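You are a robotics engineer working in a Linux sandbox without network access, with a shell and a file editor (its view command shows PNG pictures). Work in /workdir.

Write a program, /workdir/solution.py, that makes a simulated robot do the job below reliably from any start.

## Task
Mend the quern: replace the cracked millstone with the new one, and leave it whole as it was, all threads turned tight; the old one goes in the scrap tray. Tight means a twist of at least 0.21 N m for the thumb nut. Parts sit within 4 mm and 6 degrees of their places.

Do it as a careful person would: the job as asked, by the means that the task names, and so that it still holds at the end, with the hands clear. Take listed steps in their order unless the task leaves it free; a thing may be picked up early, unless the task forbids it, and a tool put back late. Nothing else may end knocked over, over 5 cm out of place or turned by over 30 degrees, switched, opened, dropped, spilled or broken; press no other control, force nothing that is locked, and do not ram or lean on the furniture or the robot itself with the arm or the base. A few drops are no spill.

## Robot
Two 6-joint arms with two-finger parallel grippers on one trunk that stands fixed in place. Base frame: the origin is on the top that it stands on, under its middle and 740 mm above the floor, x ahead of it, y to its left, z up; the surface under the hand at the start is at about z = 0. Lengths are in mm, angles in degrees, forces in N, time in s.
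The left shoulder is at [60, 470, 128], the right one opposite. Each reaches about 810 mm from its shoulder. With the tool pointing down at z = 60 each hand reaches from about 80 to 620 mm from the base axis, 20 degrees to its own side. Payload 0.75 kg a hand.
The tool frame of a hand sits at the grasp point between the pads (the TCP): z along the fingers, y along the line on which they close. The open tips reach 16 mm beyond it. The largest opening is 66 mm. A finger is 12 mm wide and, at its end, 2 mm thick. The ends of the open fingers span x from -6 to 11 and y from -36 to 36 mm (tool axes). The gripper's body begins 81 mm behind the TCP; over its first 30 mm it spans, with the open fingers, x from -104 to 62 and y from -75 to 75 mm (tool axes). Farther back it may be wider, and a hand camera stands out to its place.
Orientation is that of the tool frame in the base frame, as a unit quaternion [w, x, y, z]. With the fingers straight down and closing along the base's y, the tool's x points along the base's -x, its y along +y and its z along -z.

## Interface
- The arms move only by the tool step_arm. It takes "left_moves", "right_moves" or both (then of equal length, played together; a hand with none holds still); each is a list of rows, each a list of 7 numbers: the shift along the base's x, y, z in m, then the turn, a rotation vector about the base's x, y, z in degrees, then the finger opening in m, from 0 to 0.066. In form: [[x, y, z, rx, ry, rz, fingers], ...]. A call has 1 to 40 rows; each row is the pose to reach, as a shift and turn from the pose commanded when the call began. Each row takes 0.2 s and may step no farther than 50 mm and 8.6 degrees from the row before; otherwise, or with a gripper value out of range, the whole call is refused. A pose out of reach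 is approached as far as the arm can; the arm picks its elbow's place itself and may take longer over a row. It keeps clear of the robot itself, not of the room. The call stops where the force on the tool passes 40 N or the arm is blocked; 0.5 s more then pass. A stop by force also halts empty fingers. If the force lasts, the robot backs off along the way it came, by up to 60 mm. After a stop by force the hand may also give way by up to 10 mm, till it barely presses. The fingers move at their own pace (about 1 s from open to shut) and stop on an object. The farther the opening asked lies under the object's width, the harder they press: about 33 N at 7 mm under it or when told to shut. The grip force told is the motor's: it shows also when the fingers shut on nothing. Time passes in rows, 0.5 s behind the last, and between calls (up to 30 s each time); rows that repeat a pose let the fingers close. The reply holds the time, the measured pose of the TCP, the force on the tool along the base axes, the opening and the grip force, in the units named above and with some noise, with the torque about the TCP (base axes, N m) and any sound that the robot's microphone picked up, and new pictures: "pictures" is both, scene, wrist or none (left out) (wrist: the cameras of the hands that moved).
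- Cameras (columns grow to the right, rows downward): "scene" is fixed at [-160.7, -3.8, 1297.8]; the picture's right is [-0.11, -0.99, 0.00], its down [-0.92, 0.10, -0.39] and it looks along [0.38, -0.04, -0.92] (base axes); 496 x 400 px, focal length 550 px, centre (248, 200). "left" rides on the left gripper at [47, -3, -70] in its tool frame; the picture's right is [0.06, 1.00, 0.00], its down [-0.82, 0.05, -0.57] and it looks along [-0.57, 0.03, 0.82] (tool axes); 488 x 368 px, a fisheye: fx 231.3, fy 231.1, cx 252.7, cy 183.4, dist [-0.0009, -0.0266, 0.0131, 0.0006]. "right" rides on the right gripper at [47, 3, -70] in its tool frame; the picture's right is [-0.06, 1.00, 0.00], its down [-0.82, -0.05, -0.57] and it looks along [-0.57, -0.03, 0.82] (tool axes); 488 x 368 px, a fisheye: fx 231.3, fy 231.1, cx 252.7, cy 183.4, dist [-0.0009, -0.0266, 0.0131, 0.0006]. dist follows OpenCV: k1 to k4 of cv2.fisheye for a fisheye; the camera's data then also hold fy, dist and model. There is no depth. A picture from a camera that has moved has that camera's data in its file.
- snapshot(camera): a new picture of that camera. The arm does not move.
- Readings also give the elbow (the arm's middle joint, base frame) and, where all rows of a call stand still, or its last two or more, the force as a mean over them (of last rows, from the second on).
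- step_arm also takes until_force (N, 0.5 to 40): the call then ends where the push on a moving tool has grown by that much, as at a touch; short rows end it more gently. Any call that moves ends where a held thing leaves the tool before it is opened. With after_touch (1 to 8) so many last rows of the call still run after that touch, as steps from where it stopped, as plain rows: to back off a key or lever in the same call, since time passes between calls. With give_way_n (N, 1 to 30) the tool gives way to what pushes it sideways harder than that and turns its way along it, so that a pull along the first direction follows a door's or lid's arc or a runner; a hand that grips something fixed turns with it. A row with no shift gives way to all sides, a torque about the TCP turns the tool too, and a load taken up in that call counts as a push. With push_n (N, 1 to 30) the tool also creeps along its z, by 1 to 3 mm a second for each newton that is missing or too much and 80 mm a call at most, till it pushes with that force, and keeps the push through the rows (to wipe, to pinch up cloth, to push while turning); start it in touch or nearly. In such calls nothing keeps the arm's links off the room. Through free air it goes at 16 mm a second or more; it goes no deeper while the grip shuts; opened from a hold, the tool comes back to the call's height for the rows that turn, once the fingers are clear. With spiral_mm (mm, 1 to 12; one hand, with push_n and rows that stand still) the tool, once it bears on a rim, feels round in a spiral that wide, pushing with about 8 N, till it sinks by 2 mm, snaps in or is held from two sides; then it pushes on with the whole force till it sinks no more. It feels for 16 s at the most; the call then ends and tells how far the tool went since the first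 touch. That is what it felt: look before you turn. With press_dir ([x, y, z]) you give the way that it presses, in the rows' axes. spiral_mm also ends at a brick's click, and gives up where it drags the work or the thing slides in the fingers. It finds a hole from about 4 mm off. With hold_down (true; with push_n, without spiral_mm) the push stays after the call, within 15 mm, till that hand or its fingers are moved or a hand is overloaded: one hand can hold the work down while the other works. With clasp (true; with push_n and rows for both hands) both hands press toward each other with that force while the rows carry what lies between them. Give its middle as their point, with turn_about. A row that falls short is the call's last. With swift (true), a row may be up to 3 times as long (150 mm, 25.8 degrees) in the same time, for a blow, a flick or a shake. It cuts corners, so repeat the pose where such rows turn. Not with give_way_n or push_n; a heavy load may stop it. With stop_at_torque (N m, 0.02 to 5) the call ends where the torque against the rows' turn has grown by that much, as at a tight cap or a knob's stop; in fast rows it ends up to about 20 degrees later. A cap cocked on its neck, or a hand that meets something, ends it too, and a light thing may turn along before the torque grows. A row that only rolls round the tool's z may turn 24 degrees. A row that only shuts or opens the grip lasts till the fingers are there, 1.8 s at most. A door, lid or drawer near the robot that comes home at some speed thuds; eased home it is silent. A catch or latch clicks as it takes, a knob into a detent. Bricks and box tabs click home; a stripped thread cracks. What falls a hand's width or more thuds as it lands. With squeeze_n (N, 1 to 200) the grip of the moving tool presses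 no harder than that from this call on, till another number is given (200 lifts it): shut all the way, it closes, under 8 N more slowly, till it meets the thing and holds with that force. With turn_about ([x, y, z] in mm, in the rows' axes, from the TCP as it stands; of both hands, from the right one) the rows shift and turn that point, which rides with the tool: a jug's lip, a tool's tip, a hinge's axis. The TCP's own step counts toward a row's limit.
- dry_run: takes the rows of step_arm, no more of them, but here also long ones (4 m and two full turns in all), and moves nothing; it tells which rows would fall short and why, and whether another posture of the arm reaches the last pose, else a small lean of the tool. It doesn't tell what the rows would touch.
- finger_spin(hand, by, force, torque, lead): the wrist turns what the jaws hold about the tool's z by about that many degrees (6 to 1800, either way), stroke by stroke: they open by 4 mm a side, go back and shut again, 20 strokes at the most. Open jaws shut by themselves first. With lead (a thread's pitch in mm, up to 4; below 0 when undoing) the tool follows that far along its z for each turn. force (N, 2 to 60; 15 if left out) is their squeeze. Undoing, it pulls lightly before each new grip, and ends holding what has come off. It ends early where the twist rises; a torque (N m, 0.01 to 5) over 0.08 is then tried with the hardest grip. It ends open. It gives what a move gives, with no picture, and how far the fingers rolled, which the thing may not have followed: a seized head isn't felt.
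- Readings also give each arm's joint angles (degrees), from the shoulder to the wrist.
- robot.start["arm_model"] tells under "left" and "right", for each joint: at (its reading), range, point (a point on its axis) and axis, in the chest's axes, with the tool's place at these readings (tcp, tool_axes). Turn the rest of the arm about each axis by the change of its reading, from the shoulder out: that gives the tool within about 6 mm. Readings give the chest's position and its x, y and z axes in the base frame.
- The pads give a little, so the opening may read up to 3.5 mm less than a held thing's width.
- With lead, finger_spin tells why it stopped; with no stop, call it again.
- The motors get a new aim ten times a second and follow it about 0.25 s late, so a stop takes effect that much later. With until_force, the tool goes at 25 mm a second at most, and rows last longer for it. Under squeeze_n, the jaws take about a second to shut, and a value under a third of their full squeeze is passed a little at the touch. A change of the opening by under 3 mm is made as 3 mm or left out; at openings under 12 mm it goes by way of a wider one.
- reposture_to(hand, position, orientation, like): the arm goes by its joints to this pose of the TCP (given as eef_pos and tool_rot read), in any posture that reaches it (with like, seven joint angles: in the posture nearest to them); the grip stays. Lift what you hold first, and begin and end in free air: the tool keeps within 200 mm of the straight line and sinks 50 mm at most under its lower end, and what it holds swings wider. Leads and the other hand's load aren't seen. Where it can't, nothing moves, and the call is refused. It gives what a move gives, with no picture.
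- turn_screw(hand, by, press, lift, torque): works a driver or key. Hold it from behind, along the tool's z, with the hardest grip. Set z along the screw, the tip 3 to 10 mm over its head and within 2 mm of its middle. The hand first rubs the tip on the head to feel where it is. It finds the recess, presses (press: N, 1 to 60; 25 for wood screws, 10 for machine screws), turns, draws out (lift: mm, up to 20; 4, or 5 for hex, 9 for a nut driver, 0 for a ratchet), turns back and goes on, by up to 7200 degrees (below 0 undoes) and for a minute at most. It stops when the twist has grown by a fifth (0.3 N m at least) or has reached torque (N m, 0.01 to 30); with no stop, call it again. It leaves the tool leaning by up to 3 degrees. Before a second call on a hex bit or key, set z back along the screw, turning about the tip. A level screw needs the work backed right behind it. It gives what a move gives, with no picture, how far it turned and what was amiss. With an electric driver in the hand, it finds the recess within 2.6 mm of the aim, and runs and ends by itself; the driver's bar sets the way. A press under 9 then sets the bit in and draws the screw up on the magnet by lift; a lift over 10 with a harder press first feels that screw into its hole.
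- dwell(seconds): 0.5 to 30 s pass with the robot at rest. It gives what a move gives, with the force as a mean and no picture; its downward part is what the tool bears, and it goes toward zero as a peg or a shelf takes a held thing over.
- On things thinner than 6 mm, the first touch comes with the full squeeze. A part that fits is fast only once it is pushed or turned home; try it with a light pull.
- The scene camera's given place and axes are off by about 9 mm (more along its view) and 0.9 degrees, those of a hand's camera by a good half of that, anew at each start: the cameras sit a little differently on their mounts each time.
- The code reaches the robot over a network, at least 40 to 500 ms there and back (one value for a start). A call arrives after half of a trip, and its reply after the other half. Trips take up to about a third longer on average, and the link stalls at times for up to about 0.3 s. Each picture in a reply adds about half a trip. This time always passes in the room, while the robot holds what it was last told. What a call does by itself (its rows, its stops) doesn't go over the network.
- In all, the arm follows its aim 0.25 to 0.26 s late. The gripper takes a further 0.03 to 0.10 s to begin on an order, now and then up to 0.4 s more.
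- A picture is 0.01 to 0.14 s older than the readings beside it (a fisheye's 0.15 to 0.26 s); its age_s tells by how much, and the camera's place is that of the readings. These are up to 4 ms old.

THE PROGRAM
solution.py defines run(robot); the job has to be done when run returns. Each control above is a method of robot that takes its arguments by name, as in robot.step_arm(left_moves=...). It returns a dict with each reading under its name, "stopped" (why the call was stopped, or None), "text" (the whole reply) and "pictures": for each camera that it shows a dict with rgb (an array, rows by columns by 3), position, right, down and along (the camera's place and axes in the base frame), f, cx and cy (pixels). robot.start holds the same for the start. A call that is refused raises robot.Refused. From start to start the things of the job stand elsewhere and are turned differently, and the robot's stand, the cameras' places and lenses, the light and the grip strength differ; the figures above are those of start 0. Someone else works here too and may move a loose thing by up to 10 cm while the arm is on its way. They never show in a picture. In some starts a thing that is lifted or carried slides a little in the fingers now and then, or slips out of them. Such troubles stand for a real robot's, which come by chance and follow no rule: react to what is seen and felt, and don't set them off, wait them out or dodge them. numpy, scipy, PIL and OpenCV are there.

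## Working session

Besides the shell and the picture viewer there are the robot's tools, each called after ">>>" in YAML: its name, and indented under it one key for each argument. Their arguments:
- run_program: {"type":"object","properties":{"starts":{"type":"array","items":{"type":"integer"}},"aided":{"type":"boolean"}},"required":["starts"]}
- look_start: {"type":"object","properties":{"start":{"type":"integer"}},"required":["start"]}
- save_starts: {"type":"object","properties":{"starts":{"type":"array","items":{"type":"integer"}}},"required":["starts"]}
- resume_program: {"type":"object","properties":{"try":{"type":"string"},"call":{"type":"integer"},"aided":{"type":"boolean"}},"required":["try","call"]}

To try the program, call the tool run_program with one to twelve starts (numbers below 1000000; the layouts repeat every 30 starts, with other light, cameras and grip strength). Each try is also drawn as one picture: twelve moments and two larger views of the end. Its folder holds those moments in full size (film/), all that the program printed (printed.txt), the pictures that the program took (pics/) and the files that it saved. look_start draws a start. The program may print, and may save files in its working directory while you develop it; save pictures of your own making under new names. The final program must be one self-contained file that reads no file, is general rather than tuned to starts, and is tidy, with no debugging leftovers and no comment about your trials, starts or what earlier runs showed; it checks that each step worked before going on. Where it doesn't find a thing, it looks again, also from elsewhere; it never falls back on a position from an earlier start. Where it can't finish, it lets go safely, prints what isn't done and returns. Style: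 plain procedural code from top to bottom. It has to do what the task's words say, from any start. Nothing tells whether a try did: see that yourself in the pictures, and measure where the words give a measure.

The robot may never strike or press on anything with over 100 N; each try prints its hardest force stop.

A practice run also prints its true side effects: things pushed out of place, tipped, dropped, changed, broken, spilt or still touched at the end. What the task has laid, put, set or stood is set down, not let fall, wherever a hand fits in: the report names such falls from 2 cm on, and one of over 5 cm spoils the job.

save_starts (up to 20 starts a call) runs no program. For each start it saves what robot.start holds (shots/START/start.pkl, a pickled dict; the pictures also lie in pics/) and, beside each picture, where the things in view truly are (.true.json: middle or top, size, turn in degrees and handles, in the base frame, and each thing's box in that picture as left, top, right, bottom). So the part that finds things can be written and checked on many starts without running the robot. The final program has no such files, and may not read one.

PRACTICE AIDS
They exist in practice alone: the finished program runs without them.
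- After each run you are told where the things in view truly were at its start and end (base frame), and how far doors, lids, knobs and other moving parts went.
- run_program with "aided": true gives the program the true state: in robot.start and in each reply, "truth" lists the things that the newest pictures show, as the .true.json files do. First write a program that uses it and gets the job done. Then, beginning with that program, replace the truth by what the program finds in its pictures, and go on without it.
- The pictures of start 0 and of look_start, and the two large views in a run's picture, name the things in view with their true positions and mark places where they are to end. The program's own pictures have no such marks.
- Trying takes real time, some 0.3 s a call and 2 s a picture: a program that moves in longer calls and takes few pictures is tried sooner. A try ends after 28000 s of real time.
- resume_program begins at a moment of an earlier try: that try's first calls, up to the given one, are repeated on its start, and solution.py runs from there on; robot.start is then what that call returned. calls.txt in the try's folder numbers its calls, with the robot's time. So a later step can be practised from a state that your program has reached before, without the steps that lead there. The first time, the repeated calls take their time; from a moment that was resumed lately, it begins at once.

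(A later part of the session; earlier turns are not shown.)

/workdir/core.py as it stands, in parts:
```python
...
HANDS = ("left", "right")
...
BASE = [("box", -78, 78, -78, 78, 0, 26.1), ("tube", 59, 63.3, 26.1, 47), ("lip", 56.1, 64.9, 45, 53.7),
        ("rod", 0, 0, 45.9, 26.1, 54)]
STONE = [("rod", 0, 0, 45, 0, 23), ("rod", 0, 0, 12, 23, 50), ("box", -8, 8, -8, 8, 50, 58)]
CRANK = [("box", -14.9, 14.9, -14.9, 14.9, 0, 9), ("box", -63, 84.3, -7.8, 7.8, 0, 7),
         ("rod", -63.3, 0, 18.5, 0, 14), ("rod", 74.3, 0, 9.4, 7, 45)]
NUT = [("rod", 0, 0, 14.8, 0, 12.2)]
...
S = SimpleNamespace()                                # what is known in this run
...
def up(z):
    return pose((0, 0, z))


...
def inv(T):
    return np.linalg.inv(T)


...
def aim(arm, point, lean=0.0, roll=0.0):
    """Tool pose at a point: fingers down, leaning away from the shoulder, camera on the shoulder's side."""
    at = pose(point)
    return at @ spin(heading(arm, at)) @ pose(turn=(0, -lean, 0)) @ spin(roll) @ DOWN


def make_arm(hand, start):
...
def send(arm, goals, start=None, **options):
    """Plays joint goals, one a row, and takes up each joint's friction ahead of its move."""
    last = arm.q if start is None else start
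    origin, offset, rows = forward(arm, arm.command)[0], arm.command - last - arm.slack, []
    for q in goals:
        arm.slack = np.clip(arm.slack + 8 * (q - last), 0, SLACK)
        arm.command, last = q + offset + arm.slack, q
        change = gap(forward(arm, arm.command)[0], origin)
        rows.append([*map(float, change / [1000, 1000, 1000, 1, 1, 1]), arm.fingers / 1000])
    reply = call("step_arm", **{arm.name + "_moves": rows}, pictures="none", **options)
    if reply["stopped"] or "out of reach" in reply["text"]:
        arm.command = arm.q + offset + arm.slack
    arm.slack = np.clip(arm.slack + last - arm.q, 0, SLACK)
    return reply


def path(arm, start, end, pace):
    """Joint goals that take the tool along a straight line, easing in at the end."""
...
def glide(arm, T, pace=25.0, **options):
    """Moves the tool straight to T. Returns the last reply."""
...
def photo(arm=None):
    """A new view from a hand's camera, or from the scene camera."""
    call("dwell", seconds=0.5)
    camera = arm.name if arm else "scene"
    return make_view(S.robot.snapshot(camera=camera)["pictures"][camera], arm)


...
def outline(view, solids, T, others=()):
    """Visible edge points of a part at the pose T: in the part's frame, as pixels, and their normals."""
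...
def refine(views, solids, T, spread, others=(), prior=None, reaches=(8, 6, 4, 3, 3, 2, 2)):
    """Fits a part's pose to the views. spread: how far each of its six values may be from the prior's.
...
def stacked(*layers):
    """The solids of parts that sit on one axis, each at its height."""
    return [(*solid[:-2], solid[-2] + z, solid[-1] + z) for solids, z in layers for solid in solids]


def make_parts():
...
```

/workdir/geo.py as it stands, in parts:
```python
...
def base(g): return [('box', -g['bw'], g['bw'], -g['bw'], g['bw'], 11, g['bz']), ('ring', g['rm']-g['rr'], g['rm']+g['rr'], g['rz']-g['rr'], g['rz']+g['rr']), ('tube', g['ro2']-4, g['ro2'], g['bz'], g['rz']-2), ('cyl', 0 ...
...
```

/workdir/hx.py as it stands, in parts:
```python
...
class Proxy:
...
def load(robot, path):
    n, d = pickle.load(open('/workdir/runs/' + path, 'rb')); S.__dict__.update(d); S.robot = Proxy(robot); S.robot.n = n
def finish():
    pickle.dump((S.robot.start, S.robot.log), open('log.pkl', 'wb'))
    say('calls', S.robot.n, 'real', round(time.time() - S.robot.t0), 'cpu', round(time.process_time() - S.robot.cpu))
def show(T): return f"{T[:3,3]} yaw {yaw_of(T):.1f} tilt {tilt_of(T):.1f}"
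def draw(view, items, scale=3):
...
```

```bash
cd /workdir; cat runs/013_start0/log.txt | cut -c1-200 | grep -v -e dwell -e snapshot -e 'truth quern' | sed 's/step_arm //'
```

```text
86 t=192.2  r rows=20 at=[ 308.8 -138.7  232.9] tilt=[ 1.7 -3.3] j7=12.3 F=[-2.2, -3.7, -2.1] T=[0.07, -0.07, 0.01] w=66.0/0.0
87 t=195.0  r rows=10 at=[313.2  -7.7 217.4] tilt=[ 2.7 -1.5] j7=7.3 F=[-2.8, -5.4, -2.7] T=[0.05, -0.03, 0.0] w=66.0/0.0
88 t=196.5  r rows=4 at=[309.4  -4.9 169.8] tilt=[ 0.3 -0.2] j7=7.4 F=[0.0, 0.6, 1.3] T=[-0.09, 0.08, 0.02] w=44.0/0.0
89 t=198.8  r rows=8 at=[309.3  -4.6 164.2] tilt=[-0.1  0.1] j7=164.6 F=[0.3, 0.4, 1.1] T=[-0.09, 0.05, -0.01] w=44.0/0.0
90 t=200.2  r rows=4 at=[309.7  -4.2 141.5] tilt=[-0.2 -0. ] j7=164.9 F=[3.8, 7.9, 1.7] T=[-0.07, 0.08, 0.03] w=44.0/0.1
    settled True [ 0.2 -0.2  1.   0.2  0.   0.2]
    truth thumb nut [311.0, -5.0, 130.0] yaw -48.0 tilt 0
93 t=203.4 squeeze_n=20 r rows=2 at=[309.8  -4.5 141.9] tilt=[-0.1  0.1] j7=164.7 F=[3.1, 7.3, 0.4] T=[-0.05, 0.1, 0.02] w=28.6/18.2
94 t=205.9  r rows=9 at=[310.1  -3.3 142.4] tilt=[ 0.4 -0.1] j7=0.3 F=[2.5, 6.6, 0.2] T=[0.12, 0.08, -0.06] w=28.4/17.2
95 t=208.3  r rows=9 at=[309.6  -4.6 142.8] tilt=[ 0.1 -0.1] j7=-164.7 F=[5.4, 9.8, 0.3] T=[-0.17, 0.04, -0.03] w=28.4/17.4
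    truth thumb nut [311.0, -5.0, 132.0] yaw -81.0 tilt 0
98 t=211.1  r rows=4 at=[309.1  -5.1 143.1] tilt=[-0.6  0.4] j7=-165.1 F=[-1.3, -1.4, -5.1] T=[0.19, -0.04, -0.02] w=28.4/18.0
    0 rose 0.2867384514852631 28.4
    truth thumb nut [310.0, -5.0, 132.0] yaw -81.0 tilt 0
101 t=213.7  r rows=3 at=[309.   -4.9 143.3] tilt=[-0.4  0.3] j7=-165.1 F=[1.8, 2.6, -3.1] T=[-0.1, -0.03, 0.03] w=28.4/17.3
102 t=214.9 squeeze_n=200 r rows=2 at=[309.4  -4.8 146.8] tilt=[0.  0.1] j7=-165.0 F=[1.9, 5.5, 0.6] T=[-0.1, 0.0, 0.0] w=44.4/0.1
103 t=217.3  r rows=9 at=[309.4  -5.2 148.3] tilt=[ 0.3 -0. ] j7=-0.3 F=[1.0, 2.2, -0.9] T=[0.05, -0.09, 0.02] w=44.4/0.0
104 t=219.7  r rows=9 at=[309.3  -5.9 148.5] tilt=[0.1 0.1] j7=164.7 F=[1.4, 1.7, 0.1] T=[-0.07, -0.03, -0.03] w=44.4/0.1
    CHECKPOINT stroke0 104
105 t=220.8  r rows=2 at=[309.9  -4.7 148.8] tilt=[ 0.5 -0.2] j7=165.1 F=[-1.6, -2.4, 0.0] T=[-0.12, 0.01, -0.01] w=44.4/0.1
106 t=221.8  r rows=2 at=[310.5  -4.3 144.7] tilt=[ 0.1 -0.2] j7=165.1 F=[-4.2, -4.9, -0.8] T=[0.08, -0.02, 0.03] w=44.4/0.0
    settled True [-0.6 -0.1 -0.7 -0.1  0.2  0.4]
    truth thumb nut [310.0, -5.0, 132.0] yaw -81.0 tilt 0
109 t=225.0 squeeze_n=20 r rows=2 at=[309.1  -3.7 144.4] tilt=[ 0.  -0.3] j7=165.1 F=[-3.8, -6.8, 0.3] T=[0.07, -0.28, -0.04] w=28.4/17.8
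110 t=227.5  r rows=9 at=[309.1  -4.8 144.9] tilt=[-0.2  0.2] j7=0.5 F=[-0.9, -2.4, 7.3] T=[-0.17, 0.05, 0.0] w=28.4/18.5
111 t=230.1  r rows=9 at=[309.6  -3.9 145.7] tilt=[0.1 0. ] j7=-164.7 F=[-1.0, -2.2, 5.1] T=[-0.11, 0.07, -0.07] w=28.4/18.0
    truth thumb nut [310.0, -5.0, 133.0] yaw -112.0 tilt 0
114 t=232.8  r rows=4 at=[309.6  -3.8 145.8] tilt=[-0.6  0.5] j7=-165.0 F=[-3.6, -5.9, -9.6] T=[0.18, -0.03, -0.03] w=28.4/18.3
    1 rose 0.08033019924576479 28.4
    truth thumb nut [310.0, -5.0, 133.0] yaw -112.0 tilt 0
117 t=235.4  r rows=3 at=[309.6  -3.8 145.9] tilt=[-0.5  0.1] j7=-164.9 F=[3.1, 6.8, -0.2] T=[-0.16, 0.15, -0.03] w=28.4/18.5
118 t=236.8 squeeze_n=200 r rows=2 at=[310.5  -2.8 148.1] tilt=[ 0.3 -0.4] j7=-164.9 F=[4.2, 7.0, 1.7] T=[-0.05, 0.04, 0.03] w=44.4/0.1
119 t=239.3  r rows=9 at=[310.2  -2.9 148.7] tilt=[ 0.4 -0.4] j7=-0.2 F=[2.5, 5.3, 0.3] T=[-0.04, 0.0, 0.0] w=44.4/0.1
120 t=241.7  r rows=9 at=[309.8  -3.9 149.1] tilt=[ 0.2 -0.4] j7=164.8 F=[-0.6, -1.6, -2.4] T=[0.07, 0.0, 0.01] w=44.4/0.0
    CHECKPOINT stroke1 120
121 t=242.7  r rows=2 at=[310.1  -3.5 148.2] tilt=[ 0.4 -0.4] j7=164.8 F=[3.0, 6.3, 1.6] T=[-0.13, 0.03, -0.03] w=44.4/0.0
122 t=243.8  r rows=2 at=[310.1  -5.6 144.3] tilt=[0.1 0.2] j7=164.5 F=[-0.2, 0.3, -0.5] T=[0.02, -0.07, -0.04] w=44.4/0.0
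123 t=244.8  r rows=2 at=[310.5  -5.1 145.6] tilt=[ 0.2 -0.1] j7=164.5 F=[0.9, 1.3, 1.2] T=[-0.06, 0.06, 0.01] w=44.4/0.0
124 t=245.8  r rows=2 at=[309.3  -3.9 145.6] tilt=[ 0.3 -0.2] j7=164.7 F=[2.0, 2.6, 1.3] T=[-0.05, 0.05, 0.02] w=44.4/0.0
    settled True [ 0.6 -0.5 -0.6 -0.3  0.2 -0. ]
    truth thumb nut [310.0, -5.0, 133.0] yaw -112.0 tilt 0
127 t=249.0 squeeze_n=20 r rows=2 at=[309.4  -4.  145.3] tilt=[ 0.3 -0. ] j7=164.7 F=[0.0, -0.8, -0.4] T=[-0.01, -0.1, 0.01] w=28.4/18.0
128 t=251.4  r rows=9 at=[309.3  -4.9 146. ] tilt=[ 0.2 -0.1] j7=0.4 F=[-1.0, -2.6, 2.5] T=[0.08, 0.15, -0.05] w=28.4/18.7
129 t=253.8  r rows=9 at=[309.7  -4.1 146.5] tilt=[ 0.4 -0.1] j7=-164.5 F=[-2.7, -3.8, 0.5] T=[0.14, 0.11, -0.04] w=28.4/18.4
    truth thumb nut [310.0, -5.0, 135.0] yaw -143.0 tilt 0
132 t=256.6  r rows=4 at=[309.7  -4.1 146.7] tilt=[-0.3  0.3] j7=-164.8 F=[-2.2, -5.4, -12.0] T=[0.23, -0.05, -0.06] w=28.4/18.5
    2 rose 0.18095345178659272 28.4
    truth thumb nut [310.0, -5.0, 135.0] yaw -143.0 tilt 0
135 t=259.1  r rows=3 at=[309.7  -4.1 146.7] tilt=[-0.1  0.1] j7=-164.9 F=[3.2, 6.9, -1.1] T=[-0.17, 0.08, -0.02] w=28.4/18.2
136 t=260.4 squeeze_n=200 r rows=2 at=[309.8  -3.7 152.2] tilt=[ 0.8 -0.5] j7=-165.1 F=[3.9, 8.0, 1.0] T=[-0.06, 0.08, -0.02] w=44.4/0.0
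137 t=262.8  r rows=9 at=[309.1  -4.7 152.8] tilt=[ 0.9 -0.5] j7=-0.5 F=[-1.1, 0.0, -0.9] T=[0.1, -0.05, 0.0] w=44.4/0.1
138 t=265.4  r rows=9 at=[309.3  -4.4 152.8] tilt=[ 0.9 -0.6] j7=164.5 F=[0.3, 1.2, -1.5] T=[0.06, -0.05, 0.0] w=44.4/0.0
    CHECKPOINT stroke2 138
139 t=266.6  r rows=3 at=[309.1  -5.  153. ] tilt=[ 0.7 -0.4] j7=164.6 F=[-2.5, -3.8, -2.4] T=[0.09, 0.0, 0.03] w=44.4/0.0
140 t=267.8  r rows=3 at=[309.5  -4.4 150.5] tilt=[ 0.7 -0.3] j7=164.1 F=[-4.1, -6.3, -1.6] T=[0.04, -0.07, -0.01] w=44.4/0.1
141 t=268.9  r rows=2 at=[310.1  -4.  148.8] tilt=[ 0.7 -0.3] j7=164.2 F=[0.9, 2.5, 1.8] T=[-0.08, 0.09, 0.02] w=44.4/0.1
142 t=269.9  r rows=2 at=[309.7  -4.5 148.2] tilt=[ 0.5 -0.1] j7=164.4 F=[-1.4, -2.0, 0.3] T=[-0.06, -0.01, 0.04] w=44.4/0.1
143 t=270.9  r rows=2 at=[309.6  -5.6 144.3] tilt=[-0.6  0.3] j7=164.4 F=[-4.3, -7.1, -2.1] T=[0.06, -0.06, 0.0] w=44.4/0.0
144 t=271.9  r rows=2 at=[310.3  -4.7 146.7] tilt=[-0.3  0.1] j7=164.4 F=[0.5, 1.7, -1.3] T=[-0.08, 0.04, 0.0] w=44.4/0.1
    settled True [-0.4  0.3  0.3  0.3 -0.1  0. ]
    truth thumb nut [310.0, -5.0, 135.0] yaw -142.0 tilt 0
147 t=274.9 squeeze_n=20 r rows=2 at=[309.5  -3.7 147.7] tilt=[-0.1 -0.1] j7=164.6 F=[2.8, 4.3, 1.9] T=[-0.14, 0.14, 0.0] w=28.4/17.6
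148 t=277.3  r rows=9 at=[309.1  -4.9 148.4] tilt=[-0.2  0.1] j7=0.2 F=[0.5, -0.9, -0.1] T=[-0.08, -0.03, -0.02] w=28.4/17.7
149 t=279.8  r rows=9 at=[309.9  -4.1 149. ] tilt=[ 0.3 -0.2] j7=-164.4 F=[3.1, 5.9, -0.1] T=[-0.04, 0.12, -0.01] w=28.4/18.1
    truth thumb nut [310.0, -5.0, 136.0] yaw -174.0 tilt 0
152 t=282.5  r rows=4 at=[309.9  -4.1 149.1] tilt=[-0.2  0. ] j7=-164.9 F=[-1.9, -2.2, -3.8] T=[0.22, -0.08, -0.04] w=28.4/18.1
    3 rose 0.10382138567015886 28.4
    truth thumb nut [310.0, -5.0, 136.0] yaw -173.0 tilt 0
155 t=285.1  r rows=3 at=[309.9  -4.2 149.5] tilt=[-0.2  0.1] j7=-164.7 F=[3.6, 6.6, -2.0] T=[-0.1, 0.01, 0.0] w=28.4/17.9
156 t=286.4 squeeze_n=200 r rows=2 at=[309.7  -3.9 155.5] tilt=[ 0.5 -0.2] j7=-164.7 F=[3.9, 6.8, 1.7] T=[-0.1, -0.02, 0.03] w=44.4/0.0
157 t=288.8  r rows=9 at=[309.5  -4.2 155.6] tilt=[ 0.5 -0.2] j7=-0.3 F=[1.3, 4.5, 1.2] T=[-0.01, -0.01, -0.03] w=44.4/0.1
158 t=291.2  r rows=9 at=[309.5  -4.2 156.6] tilt=[ 0.5 -0.1] j7=164.5 F=[2.1, 5.6, 0.7] T=[-0.06, 0.01, -0.01] w=44.4/0.1
    CHECKPOINT stroke3 158
159 t=292.5  r rows=3 at=[310.6  -4.  152. ] tilt=[ 0.5 -0.5] j7=164.8 F=[3.3, 6.5, 0.8] T=[-0.04, 0.08, 0.02] w=44.4/0.1
160 t=293.5  r rows=2 at=[309.6  -5.  151.5] tilt=[ 0.4 -0.1] j7=164.4 F=[0.3, -1.5, 1.3] T=[0.02, -0.04, 0.01] w=44.4/0.0
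161 t=294.5  r rows=2 at=[309.6  -4.4 150.5] tilt=[ 0.4 -0.1] j7=164.4 F=[0.2, -0.4, 1.3] T=[-0.11, 0.03, 0.04] w=44.4/0.0
162 t=295.8  r rows=2 at=[309.   -5.2 143.9] tilt=[-0.5  0.4] j7=164.7 F=[-0.8, -1.5, 1.2] T=[-0.05, 0.06, 0.02] w=44.4/0.0
163 t=296.8  r rows=2 at=[309.   -5.3 146.5] tilt=[-0.5  0.4] j7=164.4 F=[-3.0, -6.5, -1.9] T=[0.09, -0.04, -0.05] w=44.4/0.1
164 t=297.9  r rows=2 at=[310.   -4.1 146.9] tilt=[-0.2  0. ] j7=164.5 F=[1.8, 3.6, -0.3] T=[-0.09, 0.02, -0.01] w=44.4/0.1
    settled True [-0.1 -0.3  1.1  0.2 -0.  -0. ]
    truth thumb nut [310.0, -5.0, 136.0] yaw -173.0 tilt 0
167 t=301.0 squeeze_n=20 r rows=2 at=[309.4  -3.2 147.4] tilt=[ 0.  -0.1] j7=164.4 F=[3.1, 5.4, 1.0] T=[0.02, 0.15, -0.03] w=28.4/18.0
168 t=303.5  r rows=9 at=[308.8  -5.6 148. ] tilt=[-0.5  0.2] j7=-0.1 F=[0.5, 0.6, 2.2] T=[-0.19, -0.11, -0.03] w=28.4/18.2
169 t=306.0  r rows=9 at=[310.2  -3.6 148.7] tilt=[ 0.2 -0.2] j7=-164.7 F=[0.4, 0.5, 0.1] T=[0.04, 0.07, -0.02] w=28.4/18.1
    truth thumb nut [310.0, -5.0, 137.0] yaw 156.0 tilt 0
172 t=308.8  r rows=4 at=[310.2  -3.5 148.8] tilt=[-0.6  0.4] j7=-165.1 F=[-3.4, -3.9, -4.8] T=[0.2, -0.03, -0.04] w=28.4/18.6
    4 rose 0.06828738852260585 28.4
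    truth thumb nut [310.0, -5.0, 137.0] yaw 156.0 tilt 0
175 t=311.4  r rows=3 at=[310.1  -3.6 148.8] tilt=[-0.2  0. ] j7=-165.1 F=[4.3, 7.8, 1.0] T=[-0.13, 0.14, -0.05] w=28.4/18.2
176 t=312.8 squeeze_n=200 r rows=2 at=[310.1  -3.6 149.2] tilt=[-0. -0.] j7=-165.1 F=[3.6, 5.5, 0.5] T=[-0.05, 0.05, -0.02] w=44.4/0.0
177 t=315.3  r rows=9 at=[310.3  -3.2 151.5] tilt=[ 0.3 -0.4] j7=-0.1 F=[1.5, 2.8, -0.4] T=[0.06, 0.03, 0.03] w=44.4/0.0
178 t=317.7  r rows=9 at=[310.6  -2.9 150.9] tilt=[ 0.2 -0.5] j7=165.0 F=[2.1, 4.3, 0.5] T=[0.06, -0.04, 0.0] w=44.4/0.1
    CHECKPOINT stroke4 178
179 t=318.8  r rows=2 at=[310.1  -4.6 148.6] tilt=[-0.1 -0.3] j7=165.1 F=[4.5, 6.9, 0.1] T=[0.05, -0.05, 0.01] w=44.4/0.0
    settled True [-0.2  0.2  0.4  0.1  0.3  0.1]
    truth thumb nut [310.0, -5.0, 137.0] yaw 156.0 tilt 0
182 t=321.7 squeeze_n=20 r rows=2 at=[309.3  -5.3 146.9] tilt=[-0.3  0.1] j7=165.1 F=[2.4, 5.5, 0.4] T=[-0.03, 0.02, 0.0] w=28.5/18.1
183 t=324.2  r rows=9 at=[307.6  -5.  147.9] tilt=[-0.3  0.1] j7=0.3 F=[0.6, 3.9, 0.3] T=[-0.12, -0.1, -0.01] w=28.5/18.1
184 t=326.6  r rows=9 at=[306.5  -6.2 148.4] tilt=[-0.5  0.4] j7=-164.7 F=[1.6, 3.9, 2.9] T=[-0.19, 0.04, -0.02] w=28.5/18.1
    truth thumb nut [308.0, -7.0, 139.0] yaw 127.0 tilt 0
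187 t=329.4  r rows=4 at=[306.6  -6.1 148.5] tilt=[-1.2  0.7] j7=-164.7 F=[-3.6, -7.0, -8.2] T=[0.16, -0.09, -0.06] w=28.4/17.8
    5 rose 0.09143537693853432 28.4
    truth thumb nut [308.0, -7.0, 139.0] yaw 127.0 tilt 0
190 t=331.9  r rows=3 at=[306.6  -6.2 148.6] tilt=[-0.9  0.7] j7=-164.8 F=[3.3, 7.7, -0.1] T=[-0.16, 0.1, -0.05] w=28.4/17.8
191 t=333.1 squeeze_n=200 r rows=2 at=[307.8  -6.9 153.9] tilt=[-0.4  0.2] j7=-165.4 F=[0.9, 2.2, -1.4] T=[0.03, 0.0, -0.02] w=44.4/0.1
192 t=335.6  r rows=9 at=[308.1  -6.4 155.2] tilt=[-0.1  0.2] j7=-0.7 F=[4.3, 6.5, 0.6] T=[-0.07, 0.02, 0.01] w=44.4/0.0
193 t=338.0  r rows=9 at=[307.8  -7.2 157.6] tilt=[-0.1  0.1] j7=164.5 F=[-0.1, 0.3, -0.4] T=[0.0, -0.04, 0.03] w=44.4/0.1
    CHECKPOINT stroke5 193
194 t=339.3  r rows=3 at=[310.   -5.8 157.6] tilt=[ 0.4 -0.4] j7=164.6 F=[-3.2, -5.7, -1.5] T=[-0.1, -0.01, 0.06] w=44.4/0.0
195 t=340.5  r rows=3 at=[310.4  -3.8 153.7] tilt=[ 0.5 -0.3] j7=164.7 F=[-2.1, -3.1, -0.1] T=[-0.02, -0.02, -0.01] w=44.4/0.1
196 t=341.6  r rows=2 at=[310.2  -3.9 151.8] tilt=[ 0.4 -0.1] j7=164.3 F=[0.5, 1.3, 1.3] T=[-0.11, 0.03, 0.0] w=44.4/0.0
    settled True [-0.3 -0.5 -0.8 -0.4  0.1 -0.2]
    truth thumb nut [308.0, -7.0, 139.0] yaw 127.0 tilt 0
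199 t=344.7 squeeze_n=20 r rows=2 at=[307.8  -3.7 149.4] tilt=[-0.1  0.2] j7=164.3 F=[-3.1, -3.2, 2.2] T=[0.02, -0.02, 0.05] w=28.4/18.3
200 t=347.4  r rows=9 at=[307.   -6.7 149.5] tilt=[-1.   0.5] j7=-0.1 F=[-6.8, -11.2, 1.8] T=[-0.18, -0.08, -0.01] w=28.4/17.5
201 t=349.8  r rows=9 at=[308.6  -4.1 149.7] tilt=[-0.3  0.3] j7=-164.6 F=[-3.7, -5.5, -0.3] T=[-0.01, -0.04, -0.01] w=28.4/17.8
    truth thumb nut [309.0, -6.0, 140.0] yaw 96.0 tilt 1
204 t=352.6  r rows=4 at=[308.7  -3.6 153.6] tilt=[-0.4  0.4] j7=-165.0 F=[-2.9, -5.4, -2.5] T=[0.08, -0.03, 0.0] w=28.4/17.3
    6 rose 3.884585996255936 28.4
    truth thumb nut [309.0, -5.0, 144.0] yaw 96.0 tilt 1
207 t=355.1  r rows=3 at=[309.3  -3.2 154.5] tilt=[0.1 0. ] j7=-165.0 F=[3.3, 6.7, 5.0] T=[-0.12, 0.08, 0.0] w=28.4/17.8
208 t=356.4 squeeze_n=200 r rows=2 at=[309.5  -3.3 150.1] tilt=[-0.2  0. ] j7=-165.0 F=[4.3, 8.3, 0.7] T=[-0.07, 0.09, -0.01] w=44.4/0.1
209 t=359.0  r rows=9 at=[309.   -3.6 151.9] tilt=[-0.1  0.2] j7=-0.2 F=[1.0, 2.6, -0.5] T=[0.03, -0.02, 0.01] w=44.4/0.0
210 t=361.4  r rows=9 at=[309.   -3.7 152.4] tilt=[-0.1  0.1] j7=165.0 F=[1.5, 1.9, -0.9] T=[0.0, -0.06, 0.0] w=44.4/0.0
    CHECKPOINT stroke6 210
211 t=362.5  r rows=2 at=[311.1  -4.9 152.3] tilt=[-0.   0.1] j7=165.0 F=[3.5, 6.7, 1.8] T=[-0.07, -0.01, -0.01] w=44.4/0.0
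212 t=363.5  r rows=2 at=[311.1  -5.  151.8] tilt=[-0.1  0.1] j7=164.7 F=[3.5, 6.6, 1.6] T=[-0.07, 0.05, -0.01] w=44.4/0.1
213 t=364.5  r rows=2 at=[310.4  -6.6 151.6] tilt=[-0.6  0.1] j7=164.7 F=[-0.4, -0.8, -1.9] T=[0.11, -0.03, 0.01] w=44.4/0.2
214 t=365.6  r rows=2 at=[310.1  -4.7 152.4] tilt=[-0.2 -0.2] j7=165.3 F=[-0.4, -0.4, -1.4] T=[0.02, -0.02, 0.03] w=44.4/0.2
    settled True [-0.2  0.2 -0.4  0.2  0.2  0.4]
    truth thumb nut [308.0, -6.0, 140.0] yaw 95.0 tilt 0
217 t=368.6 squeeze_n=20 r rows=2 at=[307.7  -3.1 153.1] tilt=[-0. -0.] j7=165.4 F=[2.9, 4.1, 0.7] T=[-0.09, 0.09, 0.03] w=28.4/17.4
218 t=371.2  r rows=9 at=[290.9   4.4 153.6] tilt=[0.5 0.7] j7=77.8 F=[-2.7, -5.8, -1.4] T=[0.13, 0.0, 0.0] w=0.0/25.7 STOPPED stopped in row 5 (right hand): the held thing left the tool; the
219 t=373.6  r rows=9 at=[285.    8.7 146.3] tilt=[1.3 0.4] j7=-87.0 F=[-0.6, 4.4, -0.3] T=[0.1, -0.07, -0.01] w=0.0/25.7
    truth thumb nut [308.0, -6.0, 139.0] yaw 17.0 tilt 0
222 t=376.4  r rows=4 at=[286.4   6.8 153.7] tilt=[1.2 0.5] j7=-87.4 F=[-2.4, -1.6, -2.3] T=[0.11, -0.01, -0.04] w=0.0/25.9
    7 rose 7.210519650465699 0.0
    truth thumb nut [308.0, -6.0, 139.0] yaw 17.0 tilt 0
225 t=380.0  r rows=8 at=[289.8   3.4 184.1] tilt=[1.7 0.1] j7=-87.3 F=[-2.1, -5.1, -2.5] T=[0.07, -0.02, 0.01] w=0.0/25.7
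    truth thumb nut [308.0, -6.0, 139.0] yaw 17.0 tilt 0
    CHECKPOINT off 227
    calls 227 real 311 cpu 1
```

```bash
cd /workdir; export OMP_NUM_THREADS=1; cat > t8.py <<'E'
from hx import *
n,d=pickle.load(open('runs/013_start0/ck_off.pkl','rb')); S.__dict__.update(d)
views=pickle.load(open('runs/013_start0/views.pkl','rb')); ims=[]
for k in (0,1,18,20):
    v=views[k]; Q,s=refine([v],stacked((BASE,0),(STONE,54),(CRANK,104)),S.base.at,[3,3,2,.3,.3,2],[(NUT,S.base.at@up(113+k/3*1.4))])
    N,s2=refine([v],NUT,Q@up(113+k/3*1.4+(4 if k==20 else 0)),[1,1,3,.3,.3,.1])
    print(k,show(Q),s,(inv(Q)@N)[:3,3],s2)
    ims.append(draw(v,[(outline(v,NUT,N)[1],(0,255,0)),(outline(v,stacked((BASE,0),(STONE,54),(CRANK,104)),Q,[(NUT,N)])[1],(255,255,0))],3)[150:900,280:1230])
cv2.imwrite('v/a.png',np.vstack([np.hstack(ims[:2]),np.hstack(ims[2:])]))
E
python3 t8.py
```

```text
0 [309.6  -4.5  10.4] yaw -47.0 tilt 0.1 0.81292397 [  0.1  -0.  112.7] 0.6603774
1 [309.6  -4.7  10.2] yaw -47.0 tilt 0.1 0.79298246 [  0.   -0.6 113.1] 0.7692308
18 [307.4  -6.5  10.3] yaw -45.6 tilt 0.1 0.74700207 [  0.3  -0.2 120.4] 0.8113208
20 [306.9  -6.1  10.4] yaw -45.4 tilt 0.1 0.79936755 [ -0.1   0.1 124.6] 0.8518519
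```

View /workdir/v/a.png

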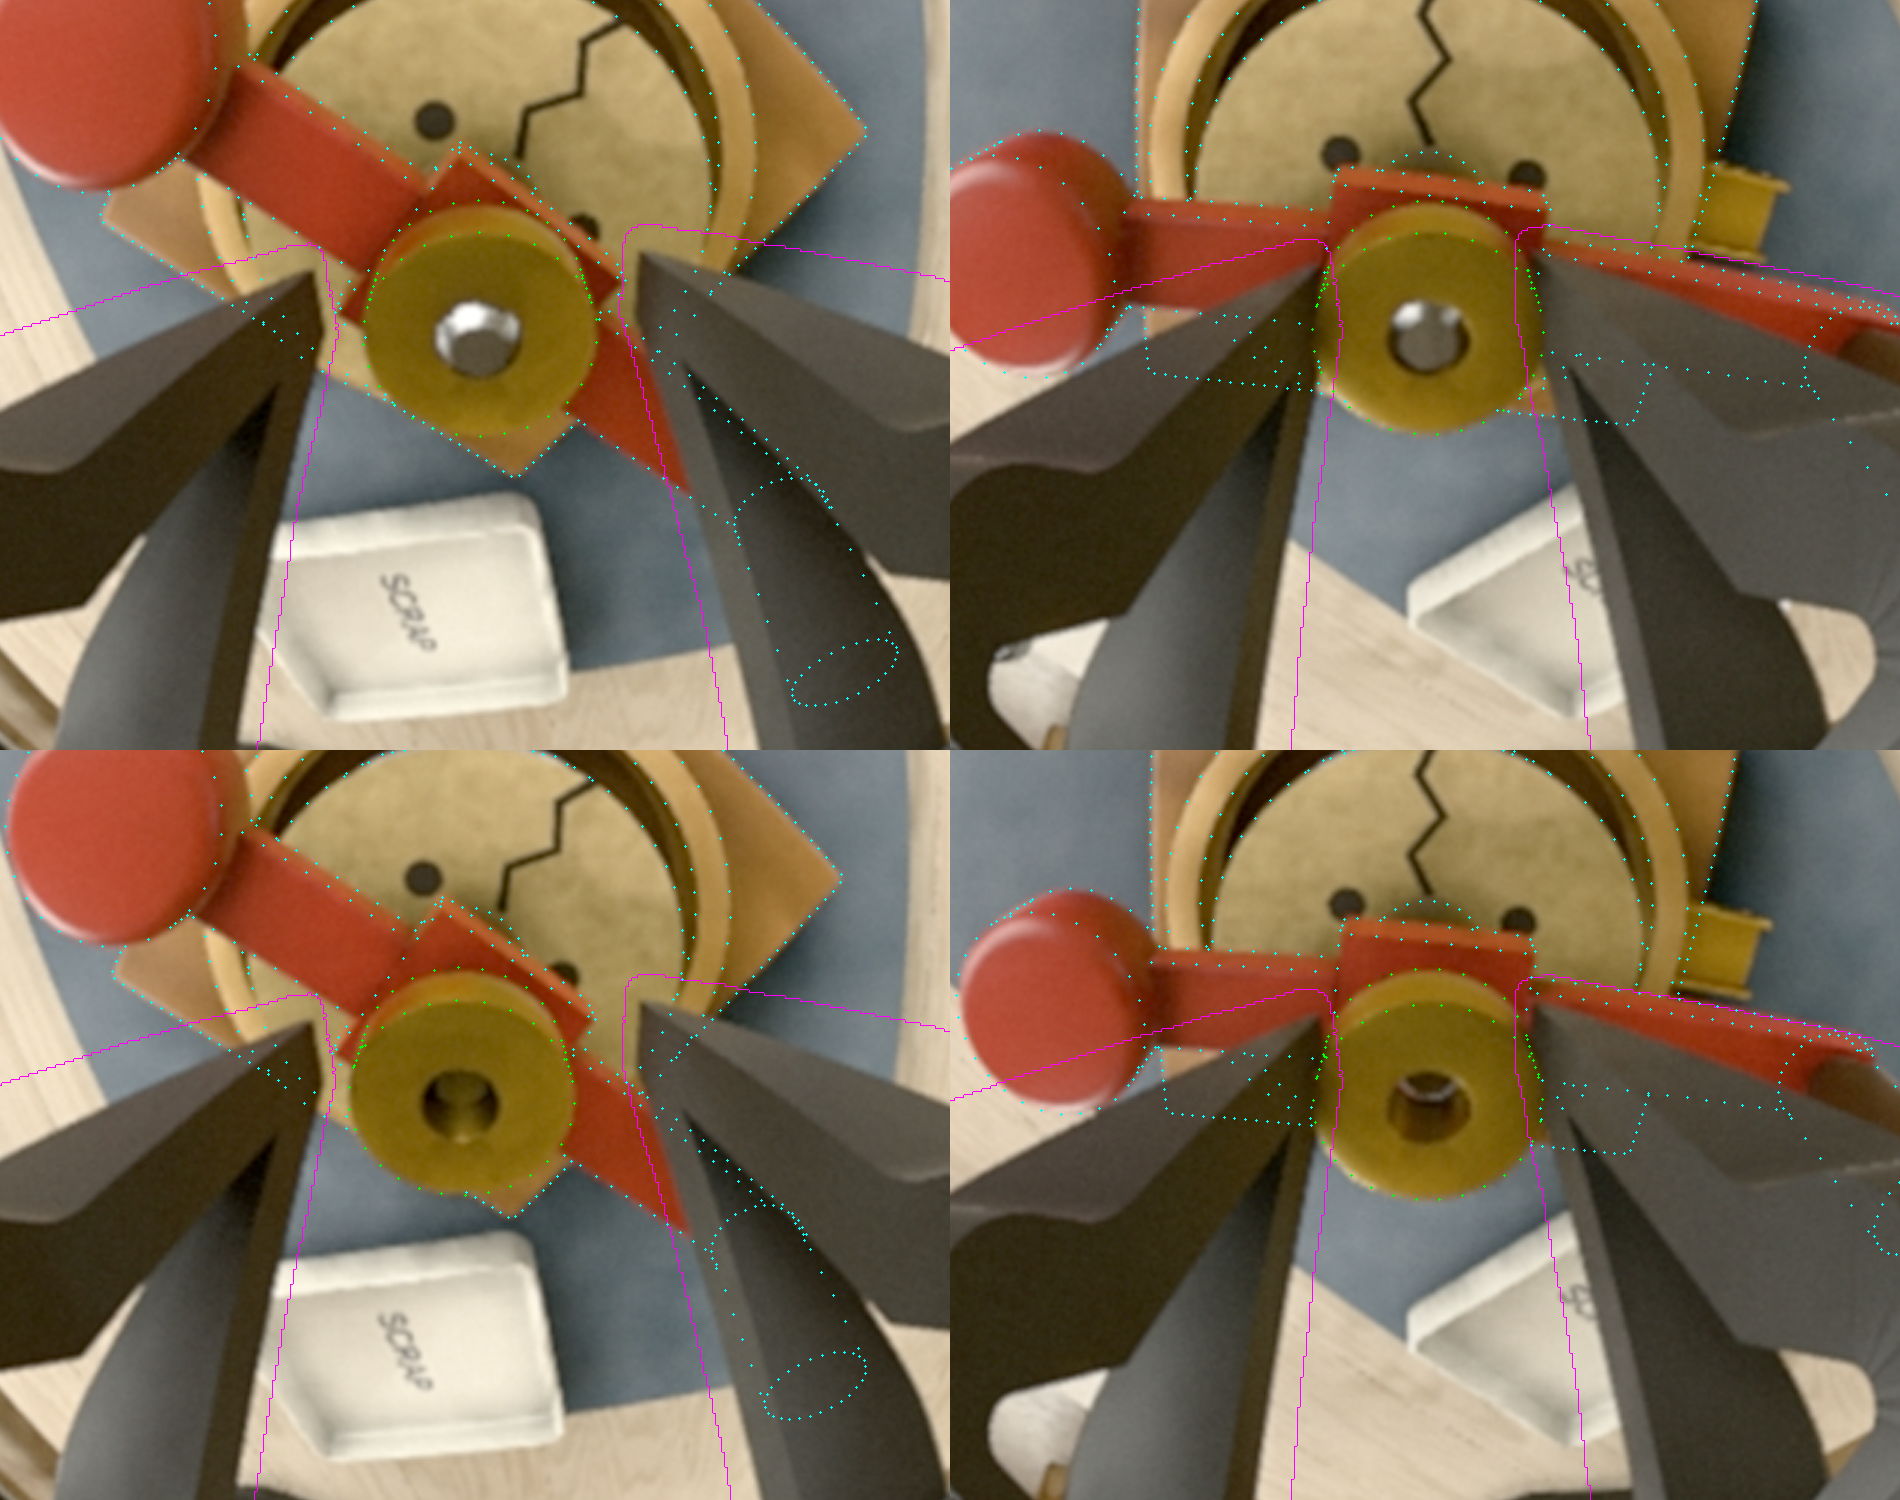

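```bash
cd /workdir; cat > solution.py <<'E'
import sys; sys.path.insert(0, '/workdir')
from hx import *
def run(robot):
    S.robot = Proxy(robot); S.scene_fix = np.eye(4); make_parts()
    S.arms = {h: make_arm(h, robot.start) for h in HANDS}
    try:
        for arm in S.arms.values():
            glide(arm, aim(arm, (290, 450 * np.sign(arm.points[0][1]), 250)), 35)
        photo()
    finally:
        finish()
E
```

```text
(no output)
```

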